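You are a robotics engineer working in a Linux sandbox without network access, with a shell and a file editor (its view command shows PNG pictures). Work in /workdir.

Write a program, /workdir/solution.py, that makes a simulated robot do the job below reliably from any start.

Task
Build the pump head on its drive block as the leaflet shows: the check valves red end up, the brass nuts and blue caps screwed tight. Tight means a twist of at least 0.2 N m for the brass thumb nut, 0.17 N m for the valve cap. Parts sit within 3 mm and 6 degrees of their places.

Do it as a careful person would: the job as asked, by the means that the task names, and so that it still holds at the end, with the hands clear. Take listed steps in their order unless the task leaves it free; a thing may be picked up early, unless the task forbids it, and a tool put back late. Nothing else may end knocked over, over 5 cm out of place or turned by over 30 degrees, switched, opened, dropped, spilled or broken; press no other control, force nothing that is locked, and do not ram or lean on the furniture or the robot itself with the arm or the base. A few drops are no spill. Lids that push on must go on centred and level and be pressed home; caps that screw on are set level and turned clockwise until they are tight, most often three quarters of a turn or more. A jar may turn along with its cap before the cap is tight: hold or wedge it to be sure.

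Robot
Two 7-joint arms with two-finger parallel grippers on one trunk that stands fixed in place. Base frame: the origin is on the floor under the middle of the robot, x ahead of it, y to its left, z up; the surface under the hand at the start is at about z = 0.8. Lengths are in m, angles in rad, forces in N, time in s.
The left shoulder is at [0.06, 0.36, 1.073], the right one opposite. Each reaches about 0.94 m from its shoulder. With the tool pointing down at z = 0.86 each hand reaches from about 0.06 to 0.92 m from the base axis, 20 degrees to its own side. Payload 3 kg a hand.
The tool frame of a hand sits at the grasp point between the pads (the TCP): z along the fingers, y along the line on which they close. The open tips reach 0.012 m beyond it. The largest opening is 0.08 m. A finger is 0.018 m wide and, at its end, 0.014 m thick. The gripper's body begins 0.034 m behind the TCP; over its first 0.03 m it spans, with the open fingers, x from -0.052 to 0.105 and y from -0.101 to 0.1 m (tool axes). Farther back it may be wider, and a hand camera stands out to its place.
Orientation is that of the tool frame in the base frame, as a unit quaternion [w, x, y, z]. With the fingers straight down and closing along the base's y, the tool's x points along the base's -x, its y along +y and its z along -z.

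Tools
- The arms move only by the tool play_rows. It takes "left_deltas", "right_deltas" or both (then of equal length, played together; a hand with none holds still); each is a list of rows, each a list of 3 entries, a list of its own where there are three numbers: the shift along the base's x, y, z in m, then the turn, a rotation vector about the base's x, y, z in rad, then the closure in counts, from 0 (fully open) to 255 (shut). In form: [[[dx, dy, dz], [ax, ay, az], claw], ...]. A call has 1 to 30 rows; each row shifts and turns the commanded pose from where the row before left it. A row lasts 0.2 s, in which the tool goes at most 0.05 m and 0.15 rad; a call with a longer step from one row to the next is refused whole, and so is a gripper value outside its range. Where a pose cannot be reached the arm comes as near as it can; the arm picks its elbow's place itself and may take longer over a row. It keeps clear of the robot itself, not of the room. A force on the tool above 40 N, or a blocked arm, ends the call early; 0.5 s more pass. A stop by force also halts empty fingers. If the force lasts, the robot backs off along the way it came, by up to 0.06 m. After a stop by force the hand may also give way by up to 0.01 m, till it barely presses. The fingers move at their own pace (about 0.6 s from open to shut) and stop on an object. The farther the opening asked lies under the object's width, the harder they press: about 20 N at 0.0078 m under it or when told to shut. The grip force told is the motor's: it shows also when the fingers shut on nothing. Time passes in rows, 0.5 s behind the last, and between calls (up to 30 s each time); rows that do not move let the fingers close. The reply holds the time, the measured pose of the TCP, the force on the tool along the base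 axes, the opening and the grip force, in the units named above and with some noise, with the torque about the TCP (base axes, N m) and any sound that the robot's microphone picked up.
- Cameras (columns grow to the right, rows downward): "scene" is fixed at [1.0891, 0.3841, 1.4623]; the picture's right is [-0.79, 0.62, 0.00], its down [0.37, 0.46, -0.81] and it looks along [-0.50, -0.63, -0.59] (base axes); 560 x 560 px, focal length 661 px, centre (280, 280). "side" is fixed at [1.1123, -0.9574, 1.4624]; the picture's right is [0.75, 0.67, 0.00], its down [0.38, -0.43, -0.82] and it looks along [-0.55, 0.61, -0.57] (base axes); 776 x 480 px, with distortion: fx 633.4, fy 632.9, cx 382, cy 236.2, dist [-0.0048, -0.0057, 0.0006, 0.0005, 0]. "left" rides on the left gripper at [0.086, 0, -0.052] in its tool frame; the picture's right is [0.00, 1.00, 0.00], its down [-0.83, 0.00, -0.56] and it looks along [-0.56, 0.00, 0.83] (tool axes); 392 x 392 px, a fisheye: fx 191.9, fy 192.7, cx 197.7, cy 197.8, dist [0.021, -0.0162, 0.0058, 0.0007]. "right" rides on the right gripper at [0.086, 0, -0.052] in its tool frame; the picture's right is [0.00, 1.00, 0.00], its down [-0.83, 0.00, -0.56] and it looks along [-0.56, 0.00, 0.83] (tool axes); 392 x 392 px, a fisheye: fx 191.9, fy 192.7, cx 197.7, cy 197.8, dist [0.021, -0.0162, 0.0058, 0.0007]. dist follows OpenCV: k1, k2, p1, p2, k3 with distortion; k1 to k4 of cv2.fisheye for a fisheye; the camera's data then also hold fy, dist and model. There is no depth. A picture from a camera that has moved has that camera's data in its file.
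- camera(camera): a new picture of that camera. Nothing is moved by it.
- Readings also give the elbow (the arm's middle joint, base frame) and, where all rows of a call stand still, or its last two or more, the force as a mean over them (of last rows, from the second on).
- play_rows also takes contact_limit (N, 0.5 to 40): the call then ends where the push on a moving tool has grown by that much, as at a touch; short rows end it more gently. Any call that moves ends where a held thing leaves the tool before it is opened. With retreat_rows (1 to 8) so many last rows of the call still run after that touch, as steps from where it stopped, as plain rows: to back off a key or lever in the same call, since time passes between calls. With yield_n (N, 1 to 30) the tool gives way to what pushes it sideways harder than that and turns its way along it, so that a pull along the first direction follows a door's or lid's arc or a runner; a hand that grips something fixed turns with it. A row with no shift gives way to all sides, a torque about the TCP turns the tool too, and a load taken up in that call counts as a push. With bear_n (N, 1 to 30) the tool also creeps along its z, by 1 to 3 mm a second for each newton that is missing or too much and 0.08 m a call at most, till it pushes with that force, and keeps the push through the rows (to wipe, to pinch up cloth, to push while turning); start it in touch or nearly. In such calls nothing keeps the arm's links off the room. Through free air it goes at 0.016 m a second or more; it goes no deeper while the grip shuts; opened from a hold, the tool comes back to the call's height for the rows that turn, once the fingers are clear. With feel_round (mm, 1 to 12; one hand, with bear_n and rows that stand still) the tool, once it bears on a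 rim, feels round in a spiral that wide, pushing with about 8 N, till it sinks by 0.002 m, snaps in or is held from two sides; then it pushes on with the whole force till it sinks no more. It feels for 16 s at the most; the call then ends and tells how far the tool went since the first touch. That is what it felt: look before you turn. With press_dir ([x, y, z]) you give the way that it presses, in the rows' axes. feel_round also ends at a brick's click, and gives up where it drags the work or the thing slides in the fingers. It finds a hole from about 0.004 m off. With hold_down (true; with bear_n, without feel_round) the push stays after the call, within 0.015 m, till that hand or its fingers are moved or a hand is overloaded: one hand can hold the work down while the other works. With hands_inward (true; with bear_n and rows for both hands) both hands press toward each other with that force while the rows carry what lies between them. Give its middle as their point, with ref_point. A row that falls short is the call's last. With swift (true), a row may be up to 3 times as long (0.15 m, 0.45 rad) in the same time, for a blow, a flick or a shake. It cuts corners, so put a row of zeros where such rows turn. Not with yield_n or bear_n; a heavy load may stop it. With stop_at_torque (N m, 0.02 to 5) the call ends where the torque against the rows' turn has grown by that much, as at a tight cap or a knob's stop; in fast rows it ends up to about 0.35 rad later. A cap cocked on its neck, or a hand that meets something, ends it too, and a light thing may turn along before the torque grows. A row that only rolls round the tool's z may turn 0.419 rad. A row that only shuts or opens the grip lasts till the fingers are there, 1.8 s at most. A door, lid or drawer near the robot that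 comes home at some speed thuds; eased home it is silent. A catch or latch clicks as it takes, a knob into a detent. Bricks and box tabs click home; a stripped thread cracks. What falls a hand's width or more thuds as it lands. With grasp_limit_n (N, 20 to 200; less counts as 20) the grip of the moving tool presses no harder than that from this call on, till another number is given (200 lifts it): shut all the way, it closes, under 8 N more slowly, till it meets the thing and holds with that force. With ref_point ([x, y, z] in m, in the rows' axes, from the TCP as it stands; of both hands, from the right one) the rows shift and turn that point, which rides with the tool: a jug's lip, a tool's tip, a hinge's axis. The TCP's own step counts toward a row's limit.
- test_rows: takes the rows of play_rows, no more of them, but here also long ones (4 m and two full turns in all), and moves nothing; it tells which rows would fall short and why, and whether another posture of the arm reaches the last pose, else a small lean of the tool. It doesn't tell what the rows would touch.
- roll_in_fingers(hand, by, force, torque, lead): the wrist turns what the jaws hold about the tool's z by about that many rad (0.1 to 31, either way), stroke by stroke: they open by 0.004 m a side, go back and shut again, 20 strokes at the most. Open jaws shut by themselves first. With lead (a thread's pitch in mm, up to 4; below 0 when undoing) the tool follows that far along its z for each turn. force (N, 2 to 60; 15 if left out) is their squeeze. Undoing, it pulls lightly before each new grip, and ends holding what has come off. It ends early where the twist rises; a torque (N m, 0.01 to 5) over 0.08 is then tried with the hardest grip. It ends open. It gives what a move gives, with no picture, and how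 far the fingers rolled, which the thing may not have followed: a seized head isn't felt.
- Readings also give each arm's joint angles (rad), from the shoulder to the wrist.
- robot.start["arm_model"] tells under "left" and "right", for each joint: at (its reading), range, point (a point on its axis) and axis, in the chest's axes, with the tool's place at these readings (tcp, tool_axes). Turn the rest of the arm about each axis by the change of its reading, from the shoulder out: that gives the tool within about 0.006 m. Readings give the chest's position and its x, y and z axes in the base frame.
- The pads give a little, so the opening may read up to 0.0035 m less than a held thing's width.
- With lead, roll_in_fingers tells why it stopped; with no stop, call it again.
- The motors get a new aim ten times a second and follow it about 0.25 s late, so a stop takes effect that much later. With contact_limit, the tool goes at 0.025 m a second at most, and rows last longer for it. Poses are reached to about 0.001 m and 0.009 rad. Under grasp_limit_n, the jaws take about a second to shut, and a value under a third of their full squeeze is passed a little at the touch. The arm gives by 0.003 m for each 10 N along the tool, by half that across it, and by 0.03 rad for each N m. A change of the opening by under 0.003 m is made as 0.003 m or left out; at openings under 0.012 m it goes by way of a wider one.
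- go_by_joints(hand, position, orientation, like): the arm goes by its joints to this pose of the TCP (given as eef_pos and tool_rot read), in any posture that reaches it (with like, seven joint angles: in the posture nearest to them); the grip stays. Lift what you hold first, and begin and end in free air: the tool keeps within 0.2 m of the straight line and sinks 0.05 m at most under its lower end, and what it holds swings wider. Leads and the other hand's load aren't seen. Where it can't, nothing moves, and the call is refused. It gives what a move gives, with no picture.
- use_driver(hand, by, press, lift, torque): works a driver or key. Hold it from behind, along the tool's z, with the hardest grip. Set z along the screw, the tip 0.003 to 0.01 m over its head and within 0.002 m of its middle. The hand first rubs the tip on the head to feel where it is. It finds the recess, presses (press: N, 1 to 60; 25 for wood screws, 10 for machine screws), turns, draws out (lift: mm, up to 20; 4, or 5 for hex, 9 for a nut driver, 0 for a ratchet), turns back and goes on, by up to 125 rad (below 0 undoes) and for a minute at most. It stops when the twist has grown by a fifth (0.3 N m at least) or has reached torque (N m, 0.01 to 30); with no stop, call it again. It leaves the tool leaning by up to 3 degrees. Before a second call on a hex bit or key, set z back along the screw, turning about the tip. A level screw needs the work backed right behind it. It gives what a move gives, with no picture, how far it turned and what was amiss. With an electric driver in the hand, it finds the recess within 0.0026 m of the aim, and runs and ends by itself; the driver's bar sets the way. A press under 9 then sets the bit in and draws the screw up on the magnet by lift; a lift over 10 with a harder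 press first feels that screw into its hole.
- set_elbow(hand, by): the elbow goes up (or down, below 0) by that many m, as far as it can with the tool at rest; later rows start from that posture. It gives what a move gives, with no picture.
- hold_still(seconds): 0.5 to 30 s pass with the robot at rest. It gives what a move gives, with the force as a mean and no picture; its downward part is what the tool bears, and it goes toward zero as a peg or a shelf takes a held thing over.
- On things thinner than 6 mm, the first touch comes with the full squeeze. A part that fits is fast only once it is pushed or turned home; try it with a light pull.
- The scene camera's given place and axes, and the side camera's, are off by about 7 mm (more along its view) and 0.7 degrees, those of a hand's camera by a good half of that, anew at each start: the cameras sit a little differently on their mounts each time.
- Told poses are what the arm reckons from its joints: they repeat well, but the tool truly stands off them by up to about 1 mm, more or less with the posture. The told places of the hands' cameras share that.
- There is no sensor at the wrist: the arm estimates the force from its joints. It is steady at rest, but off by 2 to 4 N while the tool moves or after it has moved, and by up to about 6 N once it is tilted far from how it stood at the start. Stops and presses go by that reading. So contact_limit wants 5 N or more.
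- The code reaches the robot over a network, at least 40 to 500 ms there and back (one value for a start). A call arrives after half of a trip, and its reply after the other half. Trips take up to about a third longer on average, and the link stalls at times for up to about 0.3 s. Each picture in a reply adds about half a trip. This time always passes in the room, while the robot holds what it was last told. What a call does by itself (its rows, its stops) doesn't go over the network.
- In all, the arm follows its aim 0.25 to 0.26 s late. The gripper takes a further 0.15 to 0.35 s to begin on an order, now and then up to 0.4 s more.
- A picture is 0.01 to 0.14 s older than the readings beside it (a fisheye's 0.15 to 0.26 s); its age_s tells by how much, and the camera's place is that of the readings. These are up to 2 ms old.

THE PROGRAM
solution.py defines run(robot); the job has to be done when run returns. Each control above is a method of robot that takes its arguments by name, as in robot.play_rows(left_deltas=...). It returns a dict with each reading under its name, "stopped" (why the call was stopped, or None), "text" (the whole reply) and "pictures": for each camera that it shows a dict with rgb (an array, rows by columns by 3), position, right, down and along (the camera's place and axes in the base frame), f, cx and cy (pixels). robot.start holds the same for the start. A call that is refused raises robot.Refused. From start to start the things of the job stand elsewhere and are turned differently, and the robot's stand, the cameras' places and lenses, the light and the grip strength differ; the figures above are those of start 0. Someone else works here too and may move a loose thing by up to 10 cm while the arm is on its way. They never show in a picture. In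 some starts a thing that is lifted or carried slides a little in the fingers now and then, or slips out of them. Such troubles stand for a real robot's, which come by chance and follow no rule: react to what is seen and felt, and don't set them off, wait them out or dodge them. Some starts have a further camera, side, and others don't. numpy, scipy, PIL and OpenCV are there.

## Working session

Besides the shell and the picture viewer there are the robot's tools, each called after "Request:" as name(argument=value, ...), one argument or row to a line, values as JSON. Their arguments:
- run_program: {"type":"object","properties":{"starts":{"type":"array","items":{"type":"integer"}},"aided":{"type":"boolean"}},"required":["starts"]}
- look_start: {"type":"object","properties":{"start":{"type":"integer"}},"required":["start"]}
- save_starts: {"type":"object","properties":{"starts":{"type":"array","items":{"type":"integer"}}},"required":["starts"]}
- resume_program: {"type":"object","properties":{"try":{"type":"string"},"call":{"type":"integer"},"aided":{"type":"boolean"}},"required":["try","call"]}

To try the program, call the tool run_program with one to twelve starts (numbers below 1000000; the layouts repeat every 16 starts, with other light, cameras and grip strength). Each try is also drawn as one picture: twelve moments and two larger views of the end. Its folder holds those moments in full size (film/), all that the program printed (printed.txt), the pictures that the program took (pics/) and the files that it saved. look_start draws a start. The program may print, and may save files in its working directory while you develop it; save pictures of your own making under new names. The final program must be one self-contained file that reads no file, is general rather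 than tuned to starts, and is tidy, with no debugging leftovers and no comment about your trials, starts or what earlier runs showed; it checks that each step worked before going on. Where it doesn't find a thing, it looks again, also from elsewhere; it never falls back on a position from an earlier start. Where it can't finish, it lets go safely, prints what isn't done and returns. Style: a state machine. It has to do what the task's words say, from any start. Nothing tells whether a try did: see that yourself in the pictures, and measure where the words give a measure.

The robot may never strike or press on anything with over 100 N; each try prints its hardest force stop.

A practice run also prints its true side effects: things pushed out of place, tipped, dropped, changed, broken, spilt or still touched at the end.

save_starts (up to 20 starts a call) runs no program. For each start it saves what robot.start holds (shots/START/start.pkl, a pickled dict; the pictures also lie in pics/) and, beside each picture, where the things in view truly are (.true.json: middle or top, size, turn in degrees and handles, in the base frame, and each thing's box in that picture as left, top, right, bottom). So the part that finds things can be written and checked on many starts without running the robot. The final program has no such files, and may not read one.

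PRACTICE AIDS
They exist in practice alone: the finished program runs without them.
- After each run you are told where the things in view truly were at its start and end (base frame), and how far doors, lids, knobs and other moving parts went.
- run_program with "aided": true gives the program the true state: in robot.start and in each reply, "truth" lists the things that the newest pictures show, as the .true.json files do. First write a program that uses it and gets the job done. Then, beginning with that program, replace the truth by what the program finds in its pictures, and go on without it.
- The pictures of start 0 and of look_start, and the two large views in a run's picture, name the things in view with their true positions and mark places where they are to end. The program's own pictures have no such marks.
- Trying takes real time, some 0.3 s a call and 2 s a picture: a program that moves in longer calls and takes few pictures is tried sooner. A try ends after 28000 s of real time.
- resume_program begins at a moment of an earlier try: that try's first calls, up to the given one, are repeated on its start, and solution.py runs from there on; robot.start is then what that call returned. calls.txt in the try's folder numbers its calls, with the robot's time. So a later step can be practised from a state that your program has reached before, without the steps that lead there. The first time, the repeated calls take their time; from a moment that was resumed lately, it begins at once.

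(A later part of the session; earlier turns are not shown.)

```bash
cd /workdir && ls -la . src dev && wc -l src/* dev/*.py && cat src/00_head.py src/10_shapes.py
```

```text
.:
total 96
drwxr-xr-x 10 agent agent  4096 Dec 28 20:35 .
drwxr-xr-x 22 root  root   4096 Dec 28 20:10 ..
drwxr-xr-x  2 agent agent  4096 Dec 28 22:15 __pycache__
drwxr-xr-x  2 agent agent  4096 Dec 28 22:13 dev
drwxr-xr-x  2 agent agent  4096 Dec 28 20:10 pics
drwxr-xr-x 23 agent agent  4096 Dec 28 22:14 runs
drwxr-xr-x 18 agent agent  4096 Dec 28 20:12 shots
-rw-r--r--  1 agent agent 55879 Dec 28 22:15 solution.py
drwxr-xr-x  2 agent agent  4096 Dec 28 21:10 src
drwxr-xr-x  3 agent agent  4096 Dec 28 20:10 start0
drwxr-xr-x  2 agent agent  4096 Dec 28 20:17 v

dev:
total 144
drwxr-xr-x  2 agent agent  4096 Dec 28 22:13 .
drwxr-xr-x 10 agent agent  4096 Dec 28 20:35 ..
-rw-r--r--  1 agent agent  2393 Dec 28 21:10 aided.py
-rw-r--r--  1 agent agent  1534 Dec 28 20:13 base.py
-rw-r--r--  1 agent agent  1029 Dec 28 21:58 blind.py
-rwxr-xr-x  1 agent agent   177 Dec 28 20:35 build.sh
-rw-r--r--  1 agent agent   842 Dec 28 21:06 calls.py
-rw-r--r--  1 agent agent   196 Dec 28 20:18 corr0.pkl
-rw-r--r--  1 agent agent  2219 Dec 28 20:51 data.py
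-rw-r--r--  1 agent agent   754 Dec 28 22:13 e_hand.py
-rw-r--r--  1 agent agent  2252 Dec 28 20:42 e_high.py
-rw-r--r--  1 agent agent  7449 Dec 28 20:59 e_mech.py
-rw-r--r--  1 agent agent   681 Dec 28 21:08 e_noise.py
-rw-r--r--  1 agent agent   930 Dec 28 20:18 f1.py
-rw-r--r--  1 agent agent  2960 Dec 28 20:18 f2.py
-rw-r--r--  1 agent agent 51564 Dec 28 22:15 lib.py
-rw-r--r--  1 agent agent  4837 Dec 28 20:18 m0.py
-rw-r--r--  1 agent agent  2254 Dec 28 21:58 mock.py
-rw-r--r--  1 agent agent  1470 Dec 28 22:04 plans.py
-rw-r--r--  1 agent agent  1832 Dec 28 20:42 rec.py
-rw-r--r--  1 agent agent   739 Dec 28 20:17 show.py
-rw-r--r--  1 agent agent    90 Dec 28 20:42 tail.py

src:
total 72
drwxr-xr-x  2 agent agent  4096 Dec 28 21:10 .
drwxr-xr-x 10 agent agent  4096 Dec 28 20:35 ..
-rw-r--r--  1 agent agent  2026 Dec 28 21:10 00_head.py
-rw-r--r--  1 agent agent  8881 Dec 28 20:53 10_shapes.py
-rw-r--r--  1 agent agent  9936 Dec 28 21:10 20_view.py
-rw-r--r--  1 agent agent 13197 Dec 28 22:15 40_arm.py
-rw-r--r--  1 agent agent  5595 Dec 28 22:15 50_plan.py
-rw-r--r--  1 agent agent 11929 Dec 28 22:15 60_job.py
    79 src/00_head.py
   210 src/10_shapes.py
   212 src/20_view.py
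   286 src/40_arm.py
   103 src/50_plan.py
   275 src/60_job.py
    33 dev/aided.py
    29 dev/base.py
    15 dev/blind.py
    10 dev/calls.py
    37 dev/data.py
    12 dev/e_hand.py
    39 dev/e_high.py
   107 dev/e_mech.py
    11 dev/e_noise.py
    13 dev/f1.py
    38 dev/f2.py
  1165 dev/lib.py
    77 dev/m0.py
    37 dev/mock.py
    21 dev/plans.py
    32 dev/rec.py
    13 dev/show.py
     8 dev/tail.py
  2862 total
"""Builds the pump head on its drive block, in the order of the leaflet.

The hand cameras find the parts by their colours and outlines, and are calibrated on the
drive block.  A state machine then takes each part through the same stages: locate it, bring
it within easy reach if need be, pick it, fit it, and check the result.
Lengths are in metres, angles in radians, poses are 4 x 4 matrices in the base frame.
"""
import copy
import itertools
import math
from collections import namedtuple

import cv2
import numpy as np
from scipy.spatial import KDTree
from scipy.spatial.transform import Rotation

BENCH = 0.8
UP = np.array([0.0, 0.0, 1.0])


class Trouble(Exception):
    """A step did not go as planned."""


# ---------------------------------------------------------------------------- geometry

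def frame(shift=(0, 0, 0), turn=(0, 0, 0)):
    pose = np.eye(4)
    pose[:3, :3] = Rotation.from_rotvec(turn).as_matrix()
    pose[:3, 3] = shift
    return pose


def upright(x, y, z, yaw=0.0):
    return frame((x, y, z), (0, 0, yaw))


def inverse(pose):
    return np.linalg.inv(pose)


def apply(pose, points):
    return np.asarray(points) @ pose[:3, :3].T + pose[:3, 3]


def nudged(pose, shift=(0, 0, 0), turn=(0, 0, 0), about=None):
    """The pose turned about a point (its own origin if none) and shifted, in base axes."""
    about = pose[:3, 3] if about is None else about
    return frame(about + np.asarray(shift), turn) @ frame(-about) @ pose


def turn_between(a, b):
    return Rotation.from_matrix(b[:3, :3] @ a[:3, :3].T).as_rotvec()


def yaw_of(pose):
    return math.atan2(pose[1, 0], pose[0, 0])


def tilt_of(pose):
    return math.acos(min(1.0, max(-1.0, pose[2, 2])))


def wrap(angle):
    return (angle + math.pi) % math.tau - math.pi


def norm(vectors):
    return np.linalg.norm(vectors, axis=-1)


def unit(vectors):
    return vectors / (norm(vectors)[..., None] + 1e-12)


def heading(angle):
    return np.stack([np.cos(angle), np.sin(angle), np.zeros_like(angle, dtype=float)], -1)


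# ---------------------------------------------------------------------------- shapes

def ring(radius, z, pitch):
    """Points on a circle, with their tangents and outward normals."""
    count = max(12, round(math.tau * radius / pitch))
    out = heading(np.arange(count) * math.tau / count)
    return radius * out + z * UP, np.cross(UP, out), out


def segment(a, b, out, pitch):
    """Points on a line, with their tangents and outward normals."""
    count = max(2, round(norm(b - a) / pitch))
    along = (np.arange(count)[:, None] + 0.5) / count
    return a + along * (b - a), np.tile(unit(b - a), (count, 1)), np.tile(out, (count, 1))


def slab(start, step, low, high):
    """Where start + t * step enters and leaves the interval from low to high."""
    step = np.where(np.abs(step) < 1e-9, 1e-9, step)
    a, b = (low - start) / step, (high - start) / step
    return np.minimum(a, b), np.maximum(a, b)


class Box:
    """A box on the z axis of its place.  `edges` names the outlines that show well."""
    dark = False

    def __init__(self, length, width, z0, z1, edges="", place=None, pitch=0.004):
        self.low = np.array([-length / 2, -width / 2, z0])
        self.high = np.array([length / 2, width / 2, z1])
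        self.edges, self.pitch = edges.split(), pitch
        self.place = np.eye(4) if place is None else place

    def outline(self, eye):
        for name, z in (("top", self.high[2]), ("foot", self.low[2])):
            if name not in self.edges:
                continue
            for out in heading(np.arange(4) * math.pi / 2):
                along = np.cross(UP, out)
                middle = out * self.high + z * UP
                half = along * (abs(along @ self.high) - 0.005)
                yield segment(middle - half, middle + half, out, self.pitch)

    def hides(self, points, eye, grown):
        enter, leave = slab(points, eye - points, self.low - grown, self.high + grown)
        return np.maximum(enter.max(1), 0) < np.minimum(leave.min(1), 1)

    def cloud(self):
        counts = np.ceil((self.high - self.low) / (2 * self.pitch)).astype(int) + 1
        grid = np.array(list(itertools.product(*map(np.linspace, self.low, self.high, counts))))
        return grid[(np.isclose(grid, self.low) | np.isclose(grid, self.high)).any(1)]


class Rod:
    """A cylinder along the z axis of its place."""
    dark = False

    def __init__(self, x, radius, z0, z1, edges="", turn=(0, 0, 0), z=0.0):
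        self.radius, self.z0, self.z1, self.edges = radius, z0, z1, edges.split()
        self.place = frame((x, 0, z), turn)

    def outline(self, eye):
        if "top" in self.edges:
            yield ring(self.radius, self.z1, 0.002)
        if "foot" in self.edges:
            yield ring(self.radius, self.z0, 0.002)
        away = math.hypot(eye[0], eye[1])
        if "side" in self.edges and away > 2 * self.radius:
            for sign in (-1, 1):
                out = heading(math.atan2(eye[1], eye[0]) + sign * math.acos(self.radius / away))
                foot = out * self.radius
                yield segment(foot + self.z0 * UP, foot + self.z1 * UP, out, 0.003)

    def hides(self, points, eye, grown):
        step = eye - points
        enter, leave = slab(points[:, 2], step[:, 2], self.z0 - grown, self.z1 + grown)
        a = (step[:, :2] ** 2).sum(1) + 1e-12
        b = (step[:, :2] * points[:, :2]).sum(1) / a
        root = b * b - ((points[:, :2] ** 2).sum(1) - (self.radius + grown) ** 2) / a
        half = np.sqrt(np.maximum(root, 0))
        enter = np.maximum(np.maximum(enter, -b - half), 0)
        return (root > 0) & (enter < np.minimum(np.minimum(leave, half - b), 1))

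    def cloud(self):
        levels = np.linspace(self.z0, self.z1, math.ceil((self.z1 - self.z0) / 0.008) + 1)
        return np.vstack([ring(self.radius, z, 0.005)[0] for z in levels])


class Hole:
    """The dark mouth of a bore in a face that looks up (or down)."""
    dark = True

    def __init__(self, x, radius, z, facing=1):
        self.radius, self.facing, self.place = radius, facing, frame((x, 0, z))

    def outline(self, eye):
        if self.facing * unit(eye)[2] > 0.35:
            yield ring(self.radius, 0.0, 0.0015)


class Shape:
    """A kind of thing: its solids and holes, and the colour of its `painted` solids."""

    def __init__(self, name, solids, holes=(), colour=None, painted=None, is_round=False):
        self.name, self.solids, self.holes = name, list(solids), list(holes)
        self.colour, self.is_round = colour, is_round
        self.painted = self.solids if painted is None else self.solids[:painted]
        self.cloud = np.vstack([apply(s.place, s.cloud()) for s in self.solids])
        self.low, self.high = self.cloud.min(0), self.cloud.max(0)
        self.middle = (self.low + self.high) / 2
        self.radius = norm(self.cloud - self.middle).max()
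        self.height = self.high[2]

    def hides(self, points, eye, grown):
        hidden = np.zeros(len(points), bool)
        for solid in self.solids:
            into = inverse(solid.place)
            hidden |= solid.hides(apply(into, points), apply(into, eye), grown)
        return hidden

    def outline(self, eye):
        """Edge points seen from `eye`, their tangents and normals, and which rim a hole."""
        found = []
        for piece in self.solids + self.holes:
            turn = piece.place[:3, :3].T
            for points, along, out in piece.outline(apply(inverse(piece.place), eye)):
                found.append((apply(piece.place, points), along @ turn, out @ turn,
                              np.full(len(points), piece.dark)))
        columns = [np.concatenate(column) for column in zip(*found)]
        shown = ~self.hides(columns[0], eye, -0.0003)
        return [column[shown] for column in columns]


BORE_X, STUD_X = 0.025, 0.068
BOTH = (-1, 1)
BLOCK = Shape(
    "drive block",
    [Box(0.2, 0.11, 0, 0.012, "top"), Box(0.16, 0.046, 0.012, 0.05, "top")]
    + [Rod(s * STUD_X, 0.0029, 0.05, 0.105, "side") for s in BOTH],
    [Hole(s * BORE_X, 0.0077, 0.05) for s in BOTH], "green", 1)
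PISTON = Shape(
    "piston",
    [Rod(0, 0.0069, 0, 0.038, "top side"), Rod(0, 0.0025, 0.038, 0.066, "top side")],
    is_round=True)
PLATE = Shape(
    "wash plate", [Box(0.156, 0.032, 0, 0.018, "top")],
    [Hole(s * x, r, 0.018) for s in BOTH for x, r in ((STUD_X, 0.0034), (BORE_X, 0.003))], "tan")
SEAL = Shape(
    "piston seal", [Rod(0, 0.0069, 0, 0.0088, "top foot side")], [Hole(0, 0.0028, 0.0088)],
    "orange", is_round=True)
HEAD = Shape(
    "pump head",
    [Box(0.156, 0.032, 0, 0.028, "top")]
    + [Rod(s * BORE_X, 0.0079, 0.028, 0.042, "top side") for s in BOTH],
    [Hole(s * x, r, z) for s in BOTH
     for x, r, z in ((STUD_X, 0.0034, 0.028), (BORE_X, 0.0053, 0.0417))])
NUT = Shape(
    "brass thumb nut", [Rod(0, 0.0128, 0.005, 0.017, "top side"), Rod(0, 0.008, 0, 0.005)],
    [Hole(0, 0.0033, 0.017)], "brass", is_round=True)
VALVE = Shape(
    "check valve",
    [Rod(0, 0.0049, 0.016, 0.024, "top foot side"), Rod(0, 0.0049, 0, 0.016, "side")],
    colour="red", painted=1, is_round=True)
CAP = Shape(
    "valve cap", [Rod(0, 0.0113, 0, 0.026, "top foot side")], [Hole(0, 0.0031, 0.0255)],
    "blue", is_round=True)
LINK = Shape(
    "link capillary",
    [Rod(s * BORE_X, 0.0065, 0.008, 0.024, "top foot side") for s in BOTH]
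    + [Rod(s * BORE_X, 0.0027, 0, 0.008) for s in BOTH]
    + [Rod(s * BORE_X, 0.0015, 0.024, 0.04) for s in BOTH]
    + [Rod(0, 0.0015, -0.019, 0.019, "side", (0, math.pi / 2, 0), 0.0452)],
    colour="tan", painted=2)
POCKET_DEPTH = 0.006
PISTON_POCKETS, VALVE_POCKETS = (-0.075, -0.03), (-0.02, 0.02)
PISTON_HOLDER = Shape(
    "piston holder", [Box(0.189, 0.04, 0, 0.02, "top")],
    [Hole(x, 0.0033, 0.02) for x in (0.025, 0.075)], "white")
VALVE_HOLDER = Shape(
    "valve holder", [Box(0.075, 0.036, 0, 0.015, "top")],
    [Hole(x, 0.0056, 0.015) for x in VALVE_POCKETS], "white")
LEAFLET = Shape(
    "leaflet",
    [Box(0.42, 0.297, -0.002, 0, "top", frame((0, -0.028, 0.133), (1.1, 0, 0)), 0.008),
     Box(0.42, 0.193, 0, 0.004, pitch=0.01), Box(0.26, 0.08, 0, 0.15, "", frame((0, 0.02, 0)), 0.01)],
    colour="white", painted=1)


class Thing:
    """One thing on the bench, in a hand or on the block."""

    def __init__(self, shape, pose):
        self.shape, self.pose = shape, pose
        self.fitted = False

    @property
    def middle(self):
        return apply(self.pose, self.shape.middle)

    def cloud(self):
        return apply(self.pose, self.shape.cloud)

    def hides(self, points, eye, grown=0.0005):
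        sight = unit(points - eye)
        if norm(np.cross(sight, self.middle - eye)).min(initial=1.0) > self.shape.radius:
            return np.zeros(len(points), bool)
        into = inverse(self.pose)
        return self.shape.hides(apply(into, points), apply(into, eye), grown)
```

```bash
cd /workdir && cat src/20_view.py
```

```text
# ---------------------------------------------------------------------------- pictures

CAMERA_AT = np.array([0.0865, 0.0, -0.052])
CAMERA_SLANT = 0.597


def finger_boxes(opening):
    """The fingers in the tool frame, as (low corner, high corner)."""
    boxes = []
    for sign in BOTH:
        for wide, inner, outer, z0, z1 in ((0.0092, 0, 0.014, -0.012, 0.012),
                                           (0.0115, 0.003, 0.021, -0.018, -0.008),
                                           (0.0115, 0.003, 0.028, -0.034, -0.018)):
            y0, y1 = sorted(sign * (opening / 2 + y) for y in (inner, outer))
            boxes.append((np.array([-wide, y0, z0]), np.array([wide, y1, z1])))
    return boxes


PALM = (np.array([-0.032, -0.102, -0.1]), np.array([0.032, 0.102, -0.034]))


def sample(image, pixels, order=cv2.INTER_LINEAR):
    """The image's values at any array of pixel places."""
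    flat = pixels.reshape(-1, 2).astype(np.float32)
    padded = np.zeros((max(1, math.ceil(len(flat) / 512)) * 512, 2), np.float32)
    padded[:len(flat)] = flat
    values = cv2.remap(image, padded.reshape(-1, 512, 2), None, order,
                       borderMode=cv2.BORDER_REPLICATE)
    values = values.reshape(len(padded), -1)[:len(flat)]
    return values.reshape(pixels.shape[:-1] + image.shape[2:])


class Mount:
    """How a hand camera truly sits, against its told place: shift and turn in its own axes."""

    def __init__(self):
        self.error = np.zeros(6)
        self.pose = np.eye(4)
        self.told, self.count = np.eye(4), 0

    def note(self, told):
        """Averages the camera's told place in the tool frame, for the readings are noisy."""
        self.count += 1
        self.told = nudged(self.told, (told - self.told)[:3, 3] / self.count,
                           turn_between(self.told, told) / self.count)

    def correct(self, step):
        self.error = self.error + step
        self.pose = frame(self.error[:3], self.error[3:])


class View:
    """A picture of a hand camera, with the hand's state when it was taken."""

    def __init__(self, picture, mount, tool, opening):
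        left, _, right = np.linalg.svd(np.array([picture[k] for k in ("right", "down", "along")]).T)
        self.told = frame(picture["position"])
        self.told[:3, :3] = left @ right
        mount.note(inverse(tool) @ self.told)
        self.mount, self.tool, self.opening = mount, self.told @ inverse(mount.told), opening
        self.focal = np.array([picture["f"], picture["fy"]])
        self.centre = np.array([picture["cx"], picture["cy"]])
        self.lens = np.append(np.asarray(picture["dist"])[3::-1], 1.0)
        self.rgb = np.asarray(picture["rgb"])[..., :3].astype(np.float32)
        smooth = cv2.GaussianBlur(self.rgb, (0, 0), 0.6)
        self.slopes = [cv2.Scharr(smooth, -1, *way, scale=1 / 32) for way in ((1, 0), (0, 1))]
        self.maps = {}

    @property
    def pose(self):
        return self.told @ self.mount.pose

    @property
    def eye(self):
        return self.pose[:3, 3]

    def in_hand(self):
        """The same view with the tool frame for its world."""
        view = copy.copy(self)
        view.told, view.tool = inverse(self.tool) @ self.told, np.eye(4)
        return view

    def project(self, points):
        local = apply(inverse(self.pose), points)
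        aside = np.hypot(local[..., 0], local[..., 1]) + 1e-12
        angle = np.arctan2(aside, local[..., 2])
        scale = angle * np.polyval(self.lens, angle * angle) / aside
        return local[..., :2] * scale[..., None] * self.focal + self.centre

    def shows(self, points, margin=3.0):
        """Which points lie in the picture and are not behind the hand."""
        pixels = self.project(points)
        last = np.array(self.rgb.shape[1::-1]) - 1 - margin
        shown = ((pixels > margin) & (pixels < last)).all(1)
        shown &= norm((pixels - self.centre) / self.focal) < 1.04 - margin / self.focal[0]
        into = inverse(self.tool)
        local, eye = apply(into, points[shown]), apply(into, self.eye)
        free = np.ones(len(local), bool)
        for low, high in finger_boxes(self.opening + 0.002) + [PALM]:
            enter, leave = slab(local, eye - local, low - 0.001, high + 0.001)
            free &= np.maximum(enter.max(1), 0) >= np.minimum(leave.min(1), 1)
        shown[shown] = free
        return shown

    def edge_choices(self, pixels, normals, dark, reach):
        """Edges across each normal, within `reach` pixels: their offsets and their merits."""
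        steps = np.arange(-math.ceil(2 * reach) - 1, math.ceil(2 * reach) + 2) / 2
        places = pixels[:, None] + steps[:, None] * normals[:, None]
        gx, gy = (sample(slope, places, cv2.INTER_CUBIC) for slope in self.slopes)
        nx, ny = normals[:, 0, None, None], normals[:, 1, None, None]
        across = gx * nx + gy * ny
        strength = norm(across)
        before, here, after = strength[:, :-2], strength[:, 1:-1], strength[:, 2:]
        peak = (here > before) & (here >= after)
        peak &= ~dark[:, None] | (across.sum(-1)[:, 1:-1] > 0)
        offsets = steps[1:-1] + peak * 0.25 * (after - before) / np.maximum(
            2 * here - before - after, 1e-6)
        clean = np.maximum(here - 1.2 * norm(gx * ny - gy * nx)[:, 1:-1] - 2.0, 0)
        return offsets, peak * clean / (clean + 8.0)


# ---------------------------------------------------------------------------- fitting outlines

ON_BENCH = np.array([0.01, 0.01, 0.0004, 0.002, 0.002, 0.2])
MOUNT_SPREAD = np.array([0.004] * 3 + [0.007] * 3)
ARM_SPREAD = np.array([0.0002] * 3 + [0.0007] * 3)
PIXEL_NOISE = 0.6


class Match:
    """A thing's outline in one view, with the picture's edges near it."""

    def __init__(self, thing, view, blockers, reach):
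        eye = view.eye
        points, along, out, dark = thing.shape.outline(apply(inverse(thing.pose), eye))
        points = apply(thing.pose, points)
        shown = view.shows(points)
        for other in blockers:
            if other is not thing:
                shown &= ~other.hides(points, eye)
        points, self.dark, turn = points[shown], dark[shown], thing.pose[:3, :3].T
        self.pixels = view.project(points)
        slope = (view.project(points[:, None] + 1e-5 * np.eye(3)) - self.pixels[:, None]) / 1e-5
        tangent = np.einsum("ni,nij->nj", along[shown] @ turn, slope)
        normals = unit(tangent[:, ::-1] * [1, -1])
        gain = np.einsum("nij,nj->ni", slope, normals)
        sign = np.where((gain * (out[shown] @ turn)).sum(1) < 0, -1.0, 1.0)[:, None]
        normals, gain = normals * sign, gain * sign
        self.offsets, self.merits = view.edge_choices(self.pixels, normals, self.dark, reach)
        self.by_thing = np.hstack([gain, np.cross(points - thing.middle, gain)])
        axes = view.pose[:3, :3]
        self.by_camera = -np.hstack([gain @ axes, np.cross(points - eye, gain) @ axes])

    def pull(self, moved, blur):
        """Where the edges draw each point, once it has moved so far, and how firmly."""
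        near = self.merits * np.exp(-0.5 * ((self.offsets - moved[:, None]) / blur) ** 2)
        total = near.sum(1) + 1e-9
        return (near * self.offsets).sum(1) / total, total / (total + 0.15)


def fit(things, views, spread=ON_BENCH, reach=5.0, blockers=(), calibrate=False, axes=None):
    """Moves the things till their outlines lie on the edges in the views.

    `spread` tells how far each may plausibly shift and turn, along `axes` (the base's if none).
    With `calibrate` the cameras' mounts are corrected along with them.
    """
    axes = np.kron(np.eye(2), np.eye(3) if axes is None else axes)
    mounts = list(dict.fromkeys(view.mount for view in views)) if calibrate else []
    owners = list(things) + mounts + (list(views) if len(views) > 1 else [])
    slot = {owner: np.arange(6) + 6 * i for i, owner in enumerate(owners)}
    stiffness = np.diag(np.tile(ARM_SPREAD ** -2.0, len(owners)))
    so_far = np.zeros(6 * len(owners))
    for thing in things:
        stiffness[np.ix_(slot[thing], slot[thing])] = axes @ np.diag(spread ** -2.0) @ axes.T
    for mount in mounts:
        stiffness[slot[mount], slot[mount]] = MOUNT_SPREAD ** -2.0
        so_far[slot[mount]] = mount.error
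    for span in (reach, max(2.5, reach / 2), 2.0):
        terms = []
        for thing, view in itertools.product(things, views):
            match = Match(thing, view, blockers, span)
            cameras = [owner for owner in (view.mount, view) if owner in slot]
            terms.append((match, np.concatenate([slot[o] for o in [thing] + cameras]),
                          np.hstack([match.by_thing] + [match.by_camera] * len(cameras))))
        step = np.zeros(len(so_far))
        for blur in np.geomspace(0.6 * span, 0.7, 7):
            normal, force = stiffness.copy(), -stiffness @ so_far
            for match, columns, rows in terms:
                target, weight = match.pull(rows @ step[columns], blur)
                weighted = rows.T * weight / PIXEL_NOISE ** 2
                normal[np.ix_(columns, columns)] += weighted @ rows
                force[columns] += weighted @ target
            step = np.linalg.solve(normal, force)
        for thing in things:
            move = step[slot[thing]]
            thing.pose = nudged(thing.pose, move[:3], move[3:], thing.middle)
        for mount in mounts:
            mount.correct(step[slot[mount]])
        for owner in list(things) + mounts:
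            so_far[slot[owner]] += step[slot[owner]]


def support(thing, views, blockers=()):
    """The share of the thing's outline that lies on edges in the views (0 if it hardly shows)."""
    found = []
    for view in views:
        match = Match(thing, view, blockers, 2.0)
        found.append(match.pull(np.zeros(len(match.pixels)), 0.7)[1])
    found = np.concatenate(found) if found else []
    return float(np.mean(found)) if len(found) >= 8 else 0.0
```

```bash
cd /workdir && cat src/40_arm.py
```

```text
# ---------------------------------------------------------------------------- the arms

FULL_OPENING = 0.08
UPPER_ARM, FOREARM, ELBOW_SET = 0.3266, 0.3928, 0.0825
WRIST_BACK, WRIST_ASIDE, LINK_RADIUS = 0.207, 0.088, 0.052
HAND_BOXES = [(np.array(low), np.array(high)) for low, high in (
    ((-0.023, -0.102, -0.055), (0.023, 0.102, -0.034)),  # palm
    ((-0.032, -0.102, -0.155), (0.032, 0.102, -0.055)),  # body
    ((-0.053, -0.019, -0.083), (-0.03, 0.019, -0.045)),  # box at the back
    ((0.068, -0.016, -0.083), (0.106, 0.016, -0.046)),  # camera
    ((0.03, -0.008, -0.1), (0.07, 0.008, -0.068)))]  # camera stalk
CARRY_HEIGHT = BENCH + 0.06
HIGH = BENCH + 0.34


def pose_of(stance):
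    """The tool's pose for a stance: x, y, z, the heading of its camera side, lean and roll.

    The fingers lean toward the camera side, about the line on which they close.
    """
    pose = frame(stance[:3])
    pose[:3, :3] = Rotation.from_euler("ZYX", stance[3:] * [1, -1, 1] + [0, 0, math.pi]).as_matrix()
    return pose


def stance_of(pose):
    yaw, pitch, roll = Rotation.from_matrix(pose[:3, :3]).as_euler("ZYX")
    return np.append(pose[:3, 3], [yaw, -pitch, wrap(roll - math.pi)])


def stance_at(point, yaw, lean=0.0, roll=0.0):
    return np.append(point, [yaw, lean, roll])


def stance_with_eye(eye, yaw, lean):
    return stance_at(eye - apply(pose_of(stance_at((0, 0, 0), yaw, lean)), CAMERA_AT), yaw, lean)


def raised(stance, by):
    return stance + [0, 0, by, 0, 0, 0]


def between(a, b, shift=0.04, turn=0.14):
    """Evenly spaced stances from just after a up to b."""
    count = max(1, math.ceil(norm(b[:3] - a[:3]) / shift), math.ceil(norm(b[3:] - a[3:]) / turn))
    return [a + (b - a) * (i + 1) / count for i in range(count)]


def box_gap(points, low, high):
    beyond = np.maximum(low - points, points - high)
    return norm(np.maximum(beyond, 0)) + np.minimum(beyond.max(-1), 0)


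def line_gap(points, a, b):
    along = np.clip((points - a) @ (b - a) / ((b - a) @ (b - a)), 0, 1)
    return norm(points - a - along[:, None] * (b - a))


class Arm:
    """One arm: its reach, its room to move, its moves, its grip and its camera."""

    def __init__(self, robot, side, readings):
        self.robot, self.side, self.readings = robot, side, readings
        model = robot.start["arm_model"][side]
        self.shoulder = np.add(robot.start["chest position"], model["point"][0])
        sign = math.copysign(1, np.dot(model["axis"][6], model["tool_axes"][2]))
        self.roll_range = sorted(sign * limit for limit in model["range"][6])
        self.mount = Mount()
        self.aim = self.pose
        self.claw = 0
        self.held, self.hold = None, None

    # Readings

    def reading(self, name):
        return self.readings[f"{self.side}_{name}"]

    @property
    def pose(self):
        turn = Rotation.from_quat(np.roll(self.reading("tool_rot"), -1))
        return frame(self.reading("eef_pos"), turn.as_rotvec())

    @property
    def stance(self):
        return stance_of(self.aim)

    @property
    def opening(self):
        return self.reading("grip_width")

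    def call(self, control, **arguments):
        reply = getattr(self.robot, control)(**arguments)
        self.readings.update(reply)
        if self.held:
            self.held.pose = self.pose @ self.hold
        return reply

    def look(self):
        picture = self.call("camera", camera=self.side)["pictures"][self.side]
        return View(picture, self.mount, self.pose, self.opening)

    def viewpoint(self, target, cloud, yaw, lean, slant, distance, yaw_cost=0.5):
        """The clear stance nearest to a wish: to see `target` from so far, at such a slant."""
        grid = np.array(list(itertools.product(
            yaw + np.arange(-12, 12) * math.tau / 24, {lean, -0.5, -0.25, 0.0, 0.3, 0.6, 0.8},
            {slant, -0.6, -0.3, 0.0, 0.3, 0.6, 0.9}, distance * np.array([1, 1.2, 1.5, 1.9, 2.4]))))
        off_centre = grid[:, 2] + grid[:, 1] - CAMERA_SLANT
        grid = grid[(off_centre > -0.68) & (off_centre < 0.35)]
        cost = np.abs(grid - [yaw, lean, slant, distance]) @ [yaw_cost, 1.0, 1.0, 1.5 / distance]
        for yaw, lean, slant, distance in grid[np.argsort(cost)]:
            eye = target + distance * (math.sin(slant) * heading(yaw) + math.cos(slant) * UP)
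            if norm(eye - self.shoulder) < 1.0:
                stance = stance_with_eye(eye, yaw, lean)
                if self.can_take(stance, cloud, self.opening):
                    return stance
        return None

    # Reach and room

    def posture(self, pose):
        """Wrist, elbow, stretch to spare and the wrist's angle to spare, with the elbow up."""
        axis = pose[:3, 2]
        hub = pose[:3, 3] - WRIST_BACK * axis
        inward = back = unit(self.shoulder - hub)
        for _ in range(3):
            aside = back + 0.6 * inward
            aside = unit(aside - (aside @ axis) * axis)
            wrist = hub + WRIST_ASIDE * aside
            span = math.dist(wrist, self.shoulder)
            ahead = (wrist - self.shoulder) / span
            above = unit(UP - ahead[2] * ahead)
            out = (span ** 2 + UPPER_ARM ** 2 - FOREARM ** 2) / (2 * span)
            elbow = self.shoulder + out * ahead + math.sqrt(max(UPPER_ARM ** 2 - out ** 2, 0)) * above
            back = unit(elbow + ELBOW_SET * above - wrist)
        low, high = self.roll_range
        roll = math.atan2(-aside @ pose[:3, 1], aside @ pose[:3, 0])
        bend = math.atan2(back @ aside, -back @ axis)
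        return (wrist, elbow, min(UPPER_ARM + FOREARM - span, span - 0.26),
                min((high - low) / 2 - abs(wrap(roll - (high + low) / 2)), bend + 0.3))

    def spare_reach(self, stance):
        """How much farther the arm could stretch here; below 0 where it can't take the stance."""
        _, _, stretch, angle = self.posture(pose_of(stance))
        return stretch if angle > 0.12 else -1.0

    def room(self, stance, cloud, opening, load=True):
        """The least gap from the arm (and its load) to a cloud of points, and to the bench."""
        pose = pose_of(stance)
        low, high = np.array(HAND_BOXES + finger_boxes(opening)).transpose(1, 0, 2)
        floor = pose[2, 3] + np.minimum(low * pose[2, :3], high * pose[2, :3]).sum(1).min() - BENCH
        local = (cloud - pose[:3, 3]) @ pose[:3, :3]
        local = local[box_gap(local, low.min(0), high.max(0)) < (0.07 if self.held else 0.02)]
        gaps = [box_gap(local[:, None], low, high).min(initial=0.02)]
        if self.held and load:
            shape, inside = self.held.shape, apply(inverse(self.hold), local)
            gaps.append(box_gap(inside, shape.low, shape.high).min(initial=0.03) - 0.01)
        wrist, elbow, _, _ = self.posture(pose)
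        tall = cloud[cloud[:, 2] > min(wrist[2], pose[2, 3] - 0.15 * pose[2, 2]) - 0.1]
        cheek = wrist + 0.08 * unit(np.cross(pose[:3, 2], wrist - pose[:3, 3]))
        for a, b in ((apply(pose, (0, 0, -0.15)), apply(pose, (0, 0, -0.24))),
                     (wrist, cheek), (cheek, elbow), ((wrist + elbow) / 2, elbow)):
            gaps.append(line_gap(tall, a, b).min(initial=1.0) - LINK_RADIUS)
        return min(gaps), floor

    def can_take(self, stance, cloud, opening, gap=0.012, spare=0.004):
        return self.spare_reach(stance) > spare and min(self.room(stance, cloud, opening)) > gap

    def lowest_point(self, stance):
        """The height of the finger tips, or of the load's underside."""
        tips = stance[2] - 0.015
        if not self.held:
            return tips
        return min(tips, apply(pose_of(stance) @ self.hold, self.held.shape.cloud)[:, 2].min())

    # Moves

    def play(self, stances, **options):
        """Plays rows through the stances.  Returns why the robot stopped early, or None."""
        for first in range(0, len(stances), 30):
            rows = []
            for pose in map(pose_of, stances[first:first + 30]):
                rows.append([(pose[:3, 3] - self.aim[:3, 3]).tolist(),
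                             turn_between(self.aim, pose).tolist(), self.claw])
                self.aim = pose
            reply = self.call("play_rows", **{f"{self.side}_deltas": rows}, **options)
            if reply["stopped"]:
                self.aim = self.pose
                return reply["stopped"]
        return None

    def slide(self, goal, step=0.02, **options):
        """Goes straight to a stance close by."""
        start = self.stance
        goal = np.append(goal[:3], start[3:] + wrap(goal[3:] - start[3:]))
        return self.play(between(start, goal, step), **options)

    def lifted(self, stance, height):
        """The stance raised to carry its load over the bench, and on to a height if in reach."""
        stance = raised(stance, max(0.0, CARRY_HEIGHT - self.lowest_point(stance)))
        while stance[2] < height and self.spare_reach(raised(stance, 0.01)) > 0.002:
            stance = raised(stance, 0.01)
        return stance

    def routes(self, start, goal):
        """Ways to a goal, the plainest first: up, across (perhaps by a further point) and down."""
        turn = wrap(goal[3] - start[3])
        middle = (start[:2] + goal[:2]) / 2
        inward = unit(self.shoulder[:2] - middle)
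        detours = [middle + inward * a + inward[::-1] * [b, -b] for a, b in (
            (0, 0), (0.1, 0), (-0.1, 0), (0.1, 0.15), (0.1, -0.15), (-0.15, 0.15), (-0.15, -0.15))]
        for height in BENCH + np.array([0, 0.1, 0.13, 0.16, 0.2, 0.25, 0.3, 0.35, 0.4]):
            ends = [(self.lifted(start, height), self.lifted(end, height), end) for end in (
                goal + [0, 0, 0, start[3] + by - goal[3], 0, 0]
                for by in (turn, turn - math.copysign(math.tau, turn)))]
            yield from ends
            if height > BENCH + 0.15:
                for (first, last, end), detour, share in itertools.product(ends, detours, (1, 0, 0.5)):
                    turned = (first + share * (last - first))[3:]
                    yield first, np.concatenate([detour, [height], turned]), last, end

    def route(self, goal, cloud, start=None, most=None):
        """A way to the goal that is within reach and clear of the cloud, or None."""
        start = self.stance if start is None else start
        for first, *further, end in itertools.islice(self.routes(start, goal), most):
            across = [first] + [s for a, b in zip([first] + further, further) for s in between(a, b, 0.02, 0.1)]
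            upward = between(start, first, 0.02)[1:] + between(across[-1], end, 0.02)
            if (all(self.spare_reach(s) > 0.001 for s in across + upward)
                    and all(min(self.room(s, cloud, self.opening)) > 0.01 for s in across)
                    and all(self.room(s, cloud, self.opening, False)[0] > 0 for s in upward)):
                return [start, first] + further + [end]
        return None

    def travel(self, goal, cloud):
        points = self.route(goal, cloud)
        if points is None:
            raise Trouble(f"the {self.side} arm has no clear way")
        stances = []
            if norm(b - a) > 1e-4:
                stances += between(a, b, 0.04 if norm((b - a)[:2]) > 1e-4 else 0.025) + [b]
        stop = self.play(stances + points[-1:] * 2)
        if stop:
            raise Trouble(f"the {self.side} arm was {stop}")
        if norm(self.pose[:3, 3] - goal[:3]) > 0.006:
            self.aim = self.pose
            raise Trouble(f"the {self.side} arm fell short")

    def settle(self, goal):
        """Trims the pose in free air.  The arm ignores tiny steps, so each goes by a small hop."""
        target = pose_of(goal)
        self.slide(goal)
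        for _ in range(3):
            miss, twist = self.pose[:3, 3] - goal[:3], turn_between(target, self.pose)
            if norm(miss * [1, 1, 0.4]) < 0.0005 and norm(twist * [0.5, 0.5, 1]) < 0.004:
                return
            self.aim = nudged(target, 0.7 * miss, 0.7 * twist)
            self.play([goal + [0, 0, 0.003, 0.02, 0, 0], goal])

    def feel_toward(self, goal, step=0.004, limit=7):
        """Goes straight to a stance close by, till it touches.  Returns how far it fell short."""
        short = norm(self.pose[:3, 3] - goal[:3])
        for attempt in range(4):
            stop = self.slide(goal, step, contact_limit=limit)
            before, short = short, norm(self.pose[:3, 3] - goal[:3])
            if not stop or short < 0.0015 or (attempt and short > before - 0.001):
                break
            step = 0.002
        return short

    def bear_down(self, force, rows=3, **options):
        """Presses straight down on the spot with a force."""
        self.play([self.stance] * rows, bear_n=force, press_dir=[0, 0, -1], **options)
        self.aim = self.pose

    def rise(self, by):
        goal = raised(self.stance, by)
        self.play(between(self.stance, goal, 0.015) + [goal] * 2)

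    def open_to(self, opening):
        self.claw = int(np.clip(round(255 * (1 - opening / FULL_OPENING)), 0, 255))
        self.play([self.stance])

    def release(self, opening):
        self.held = None
        self.open_to(opening)
```

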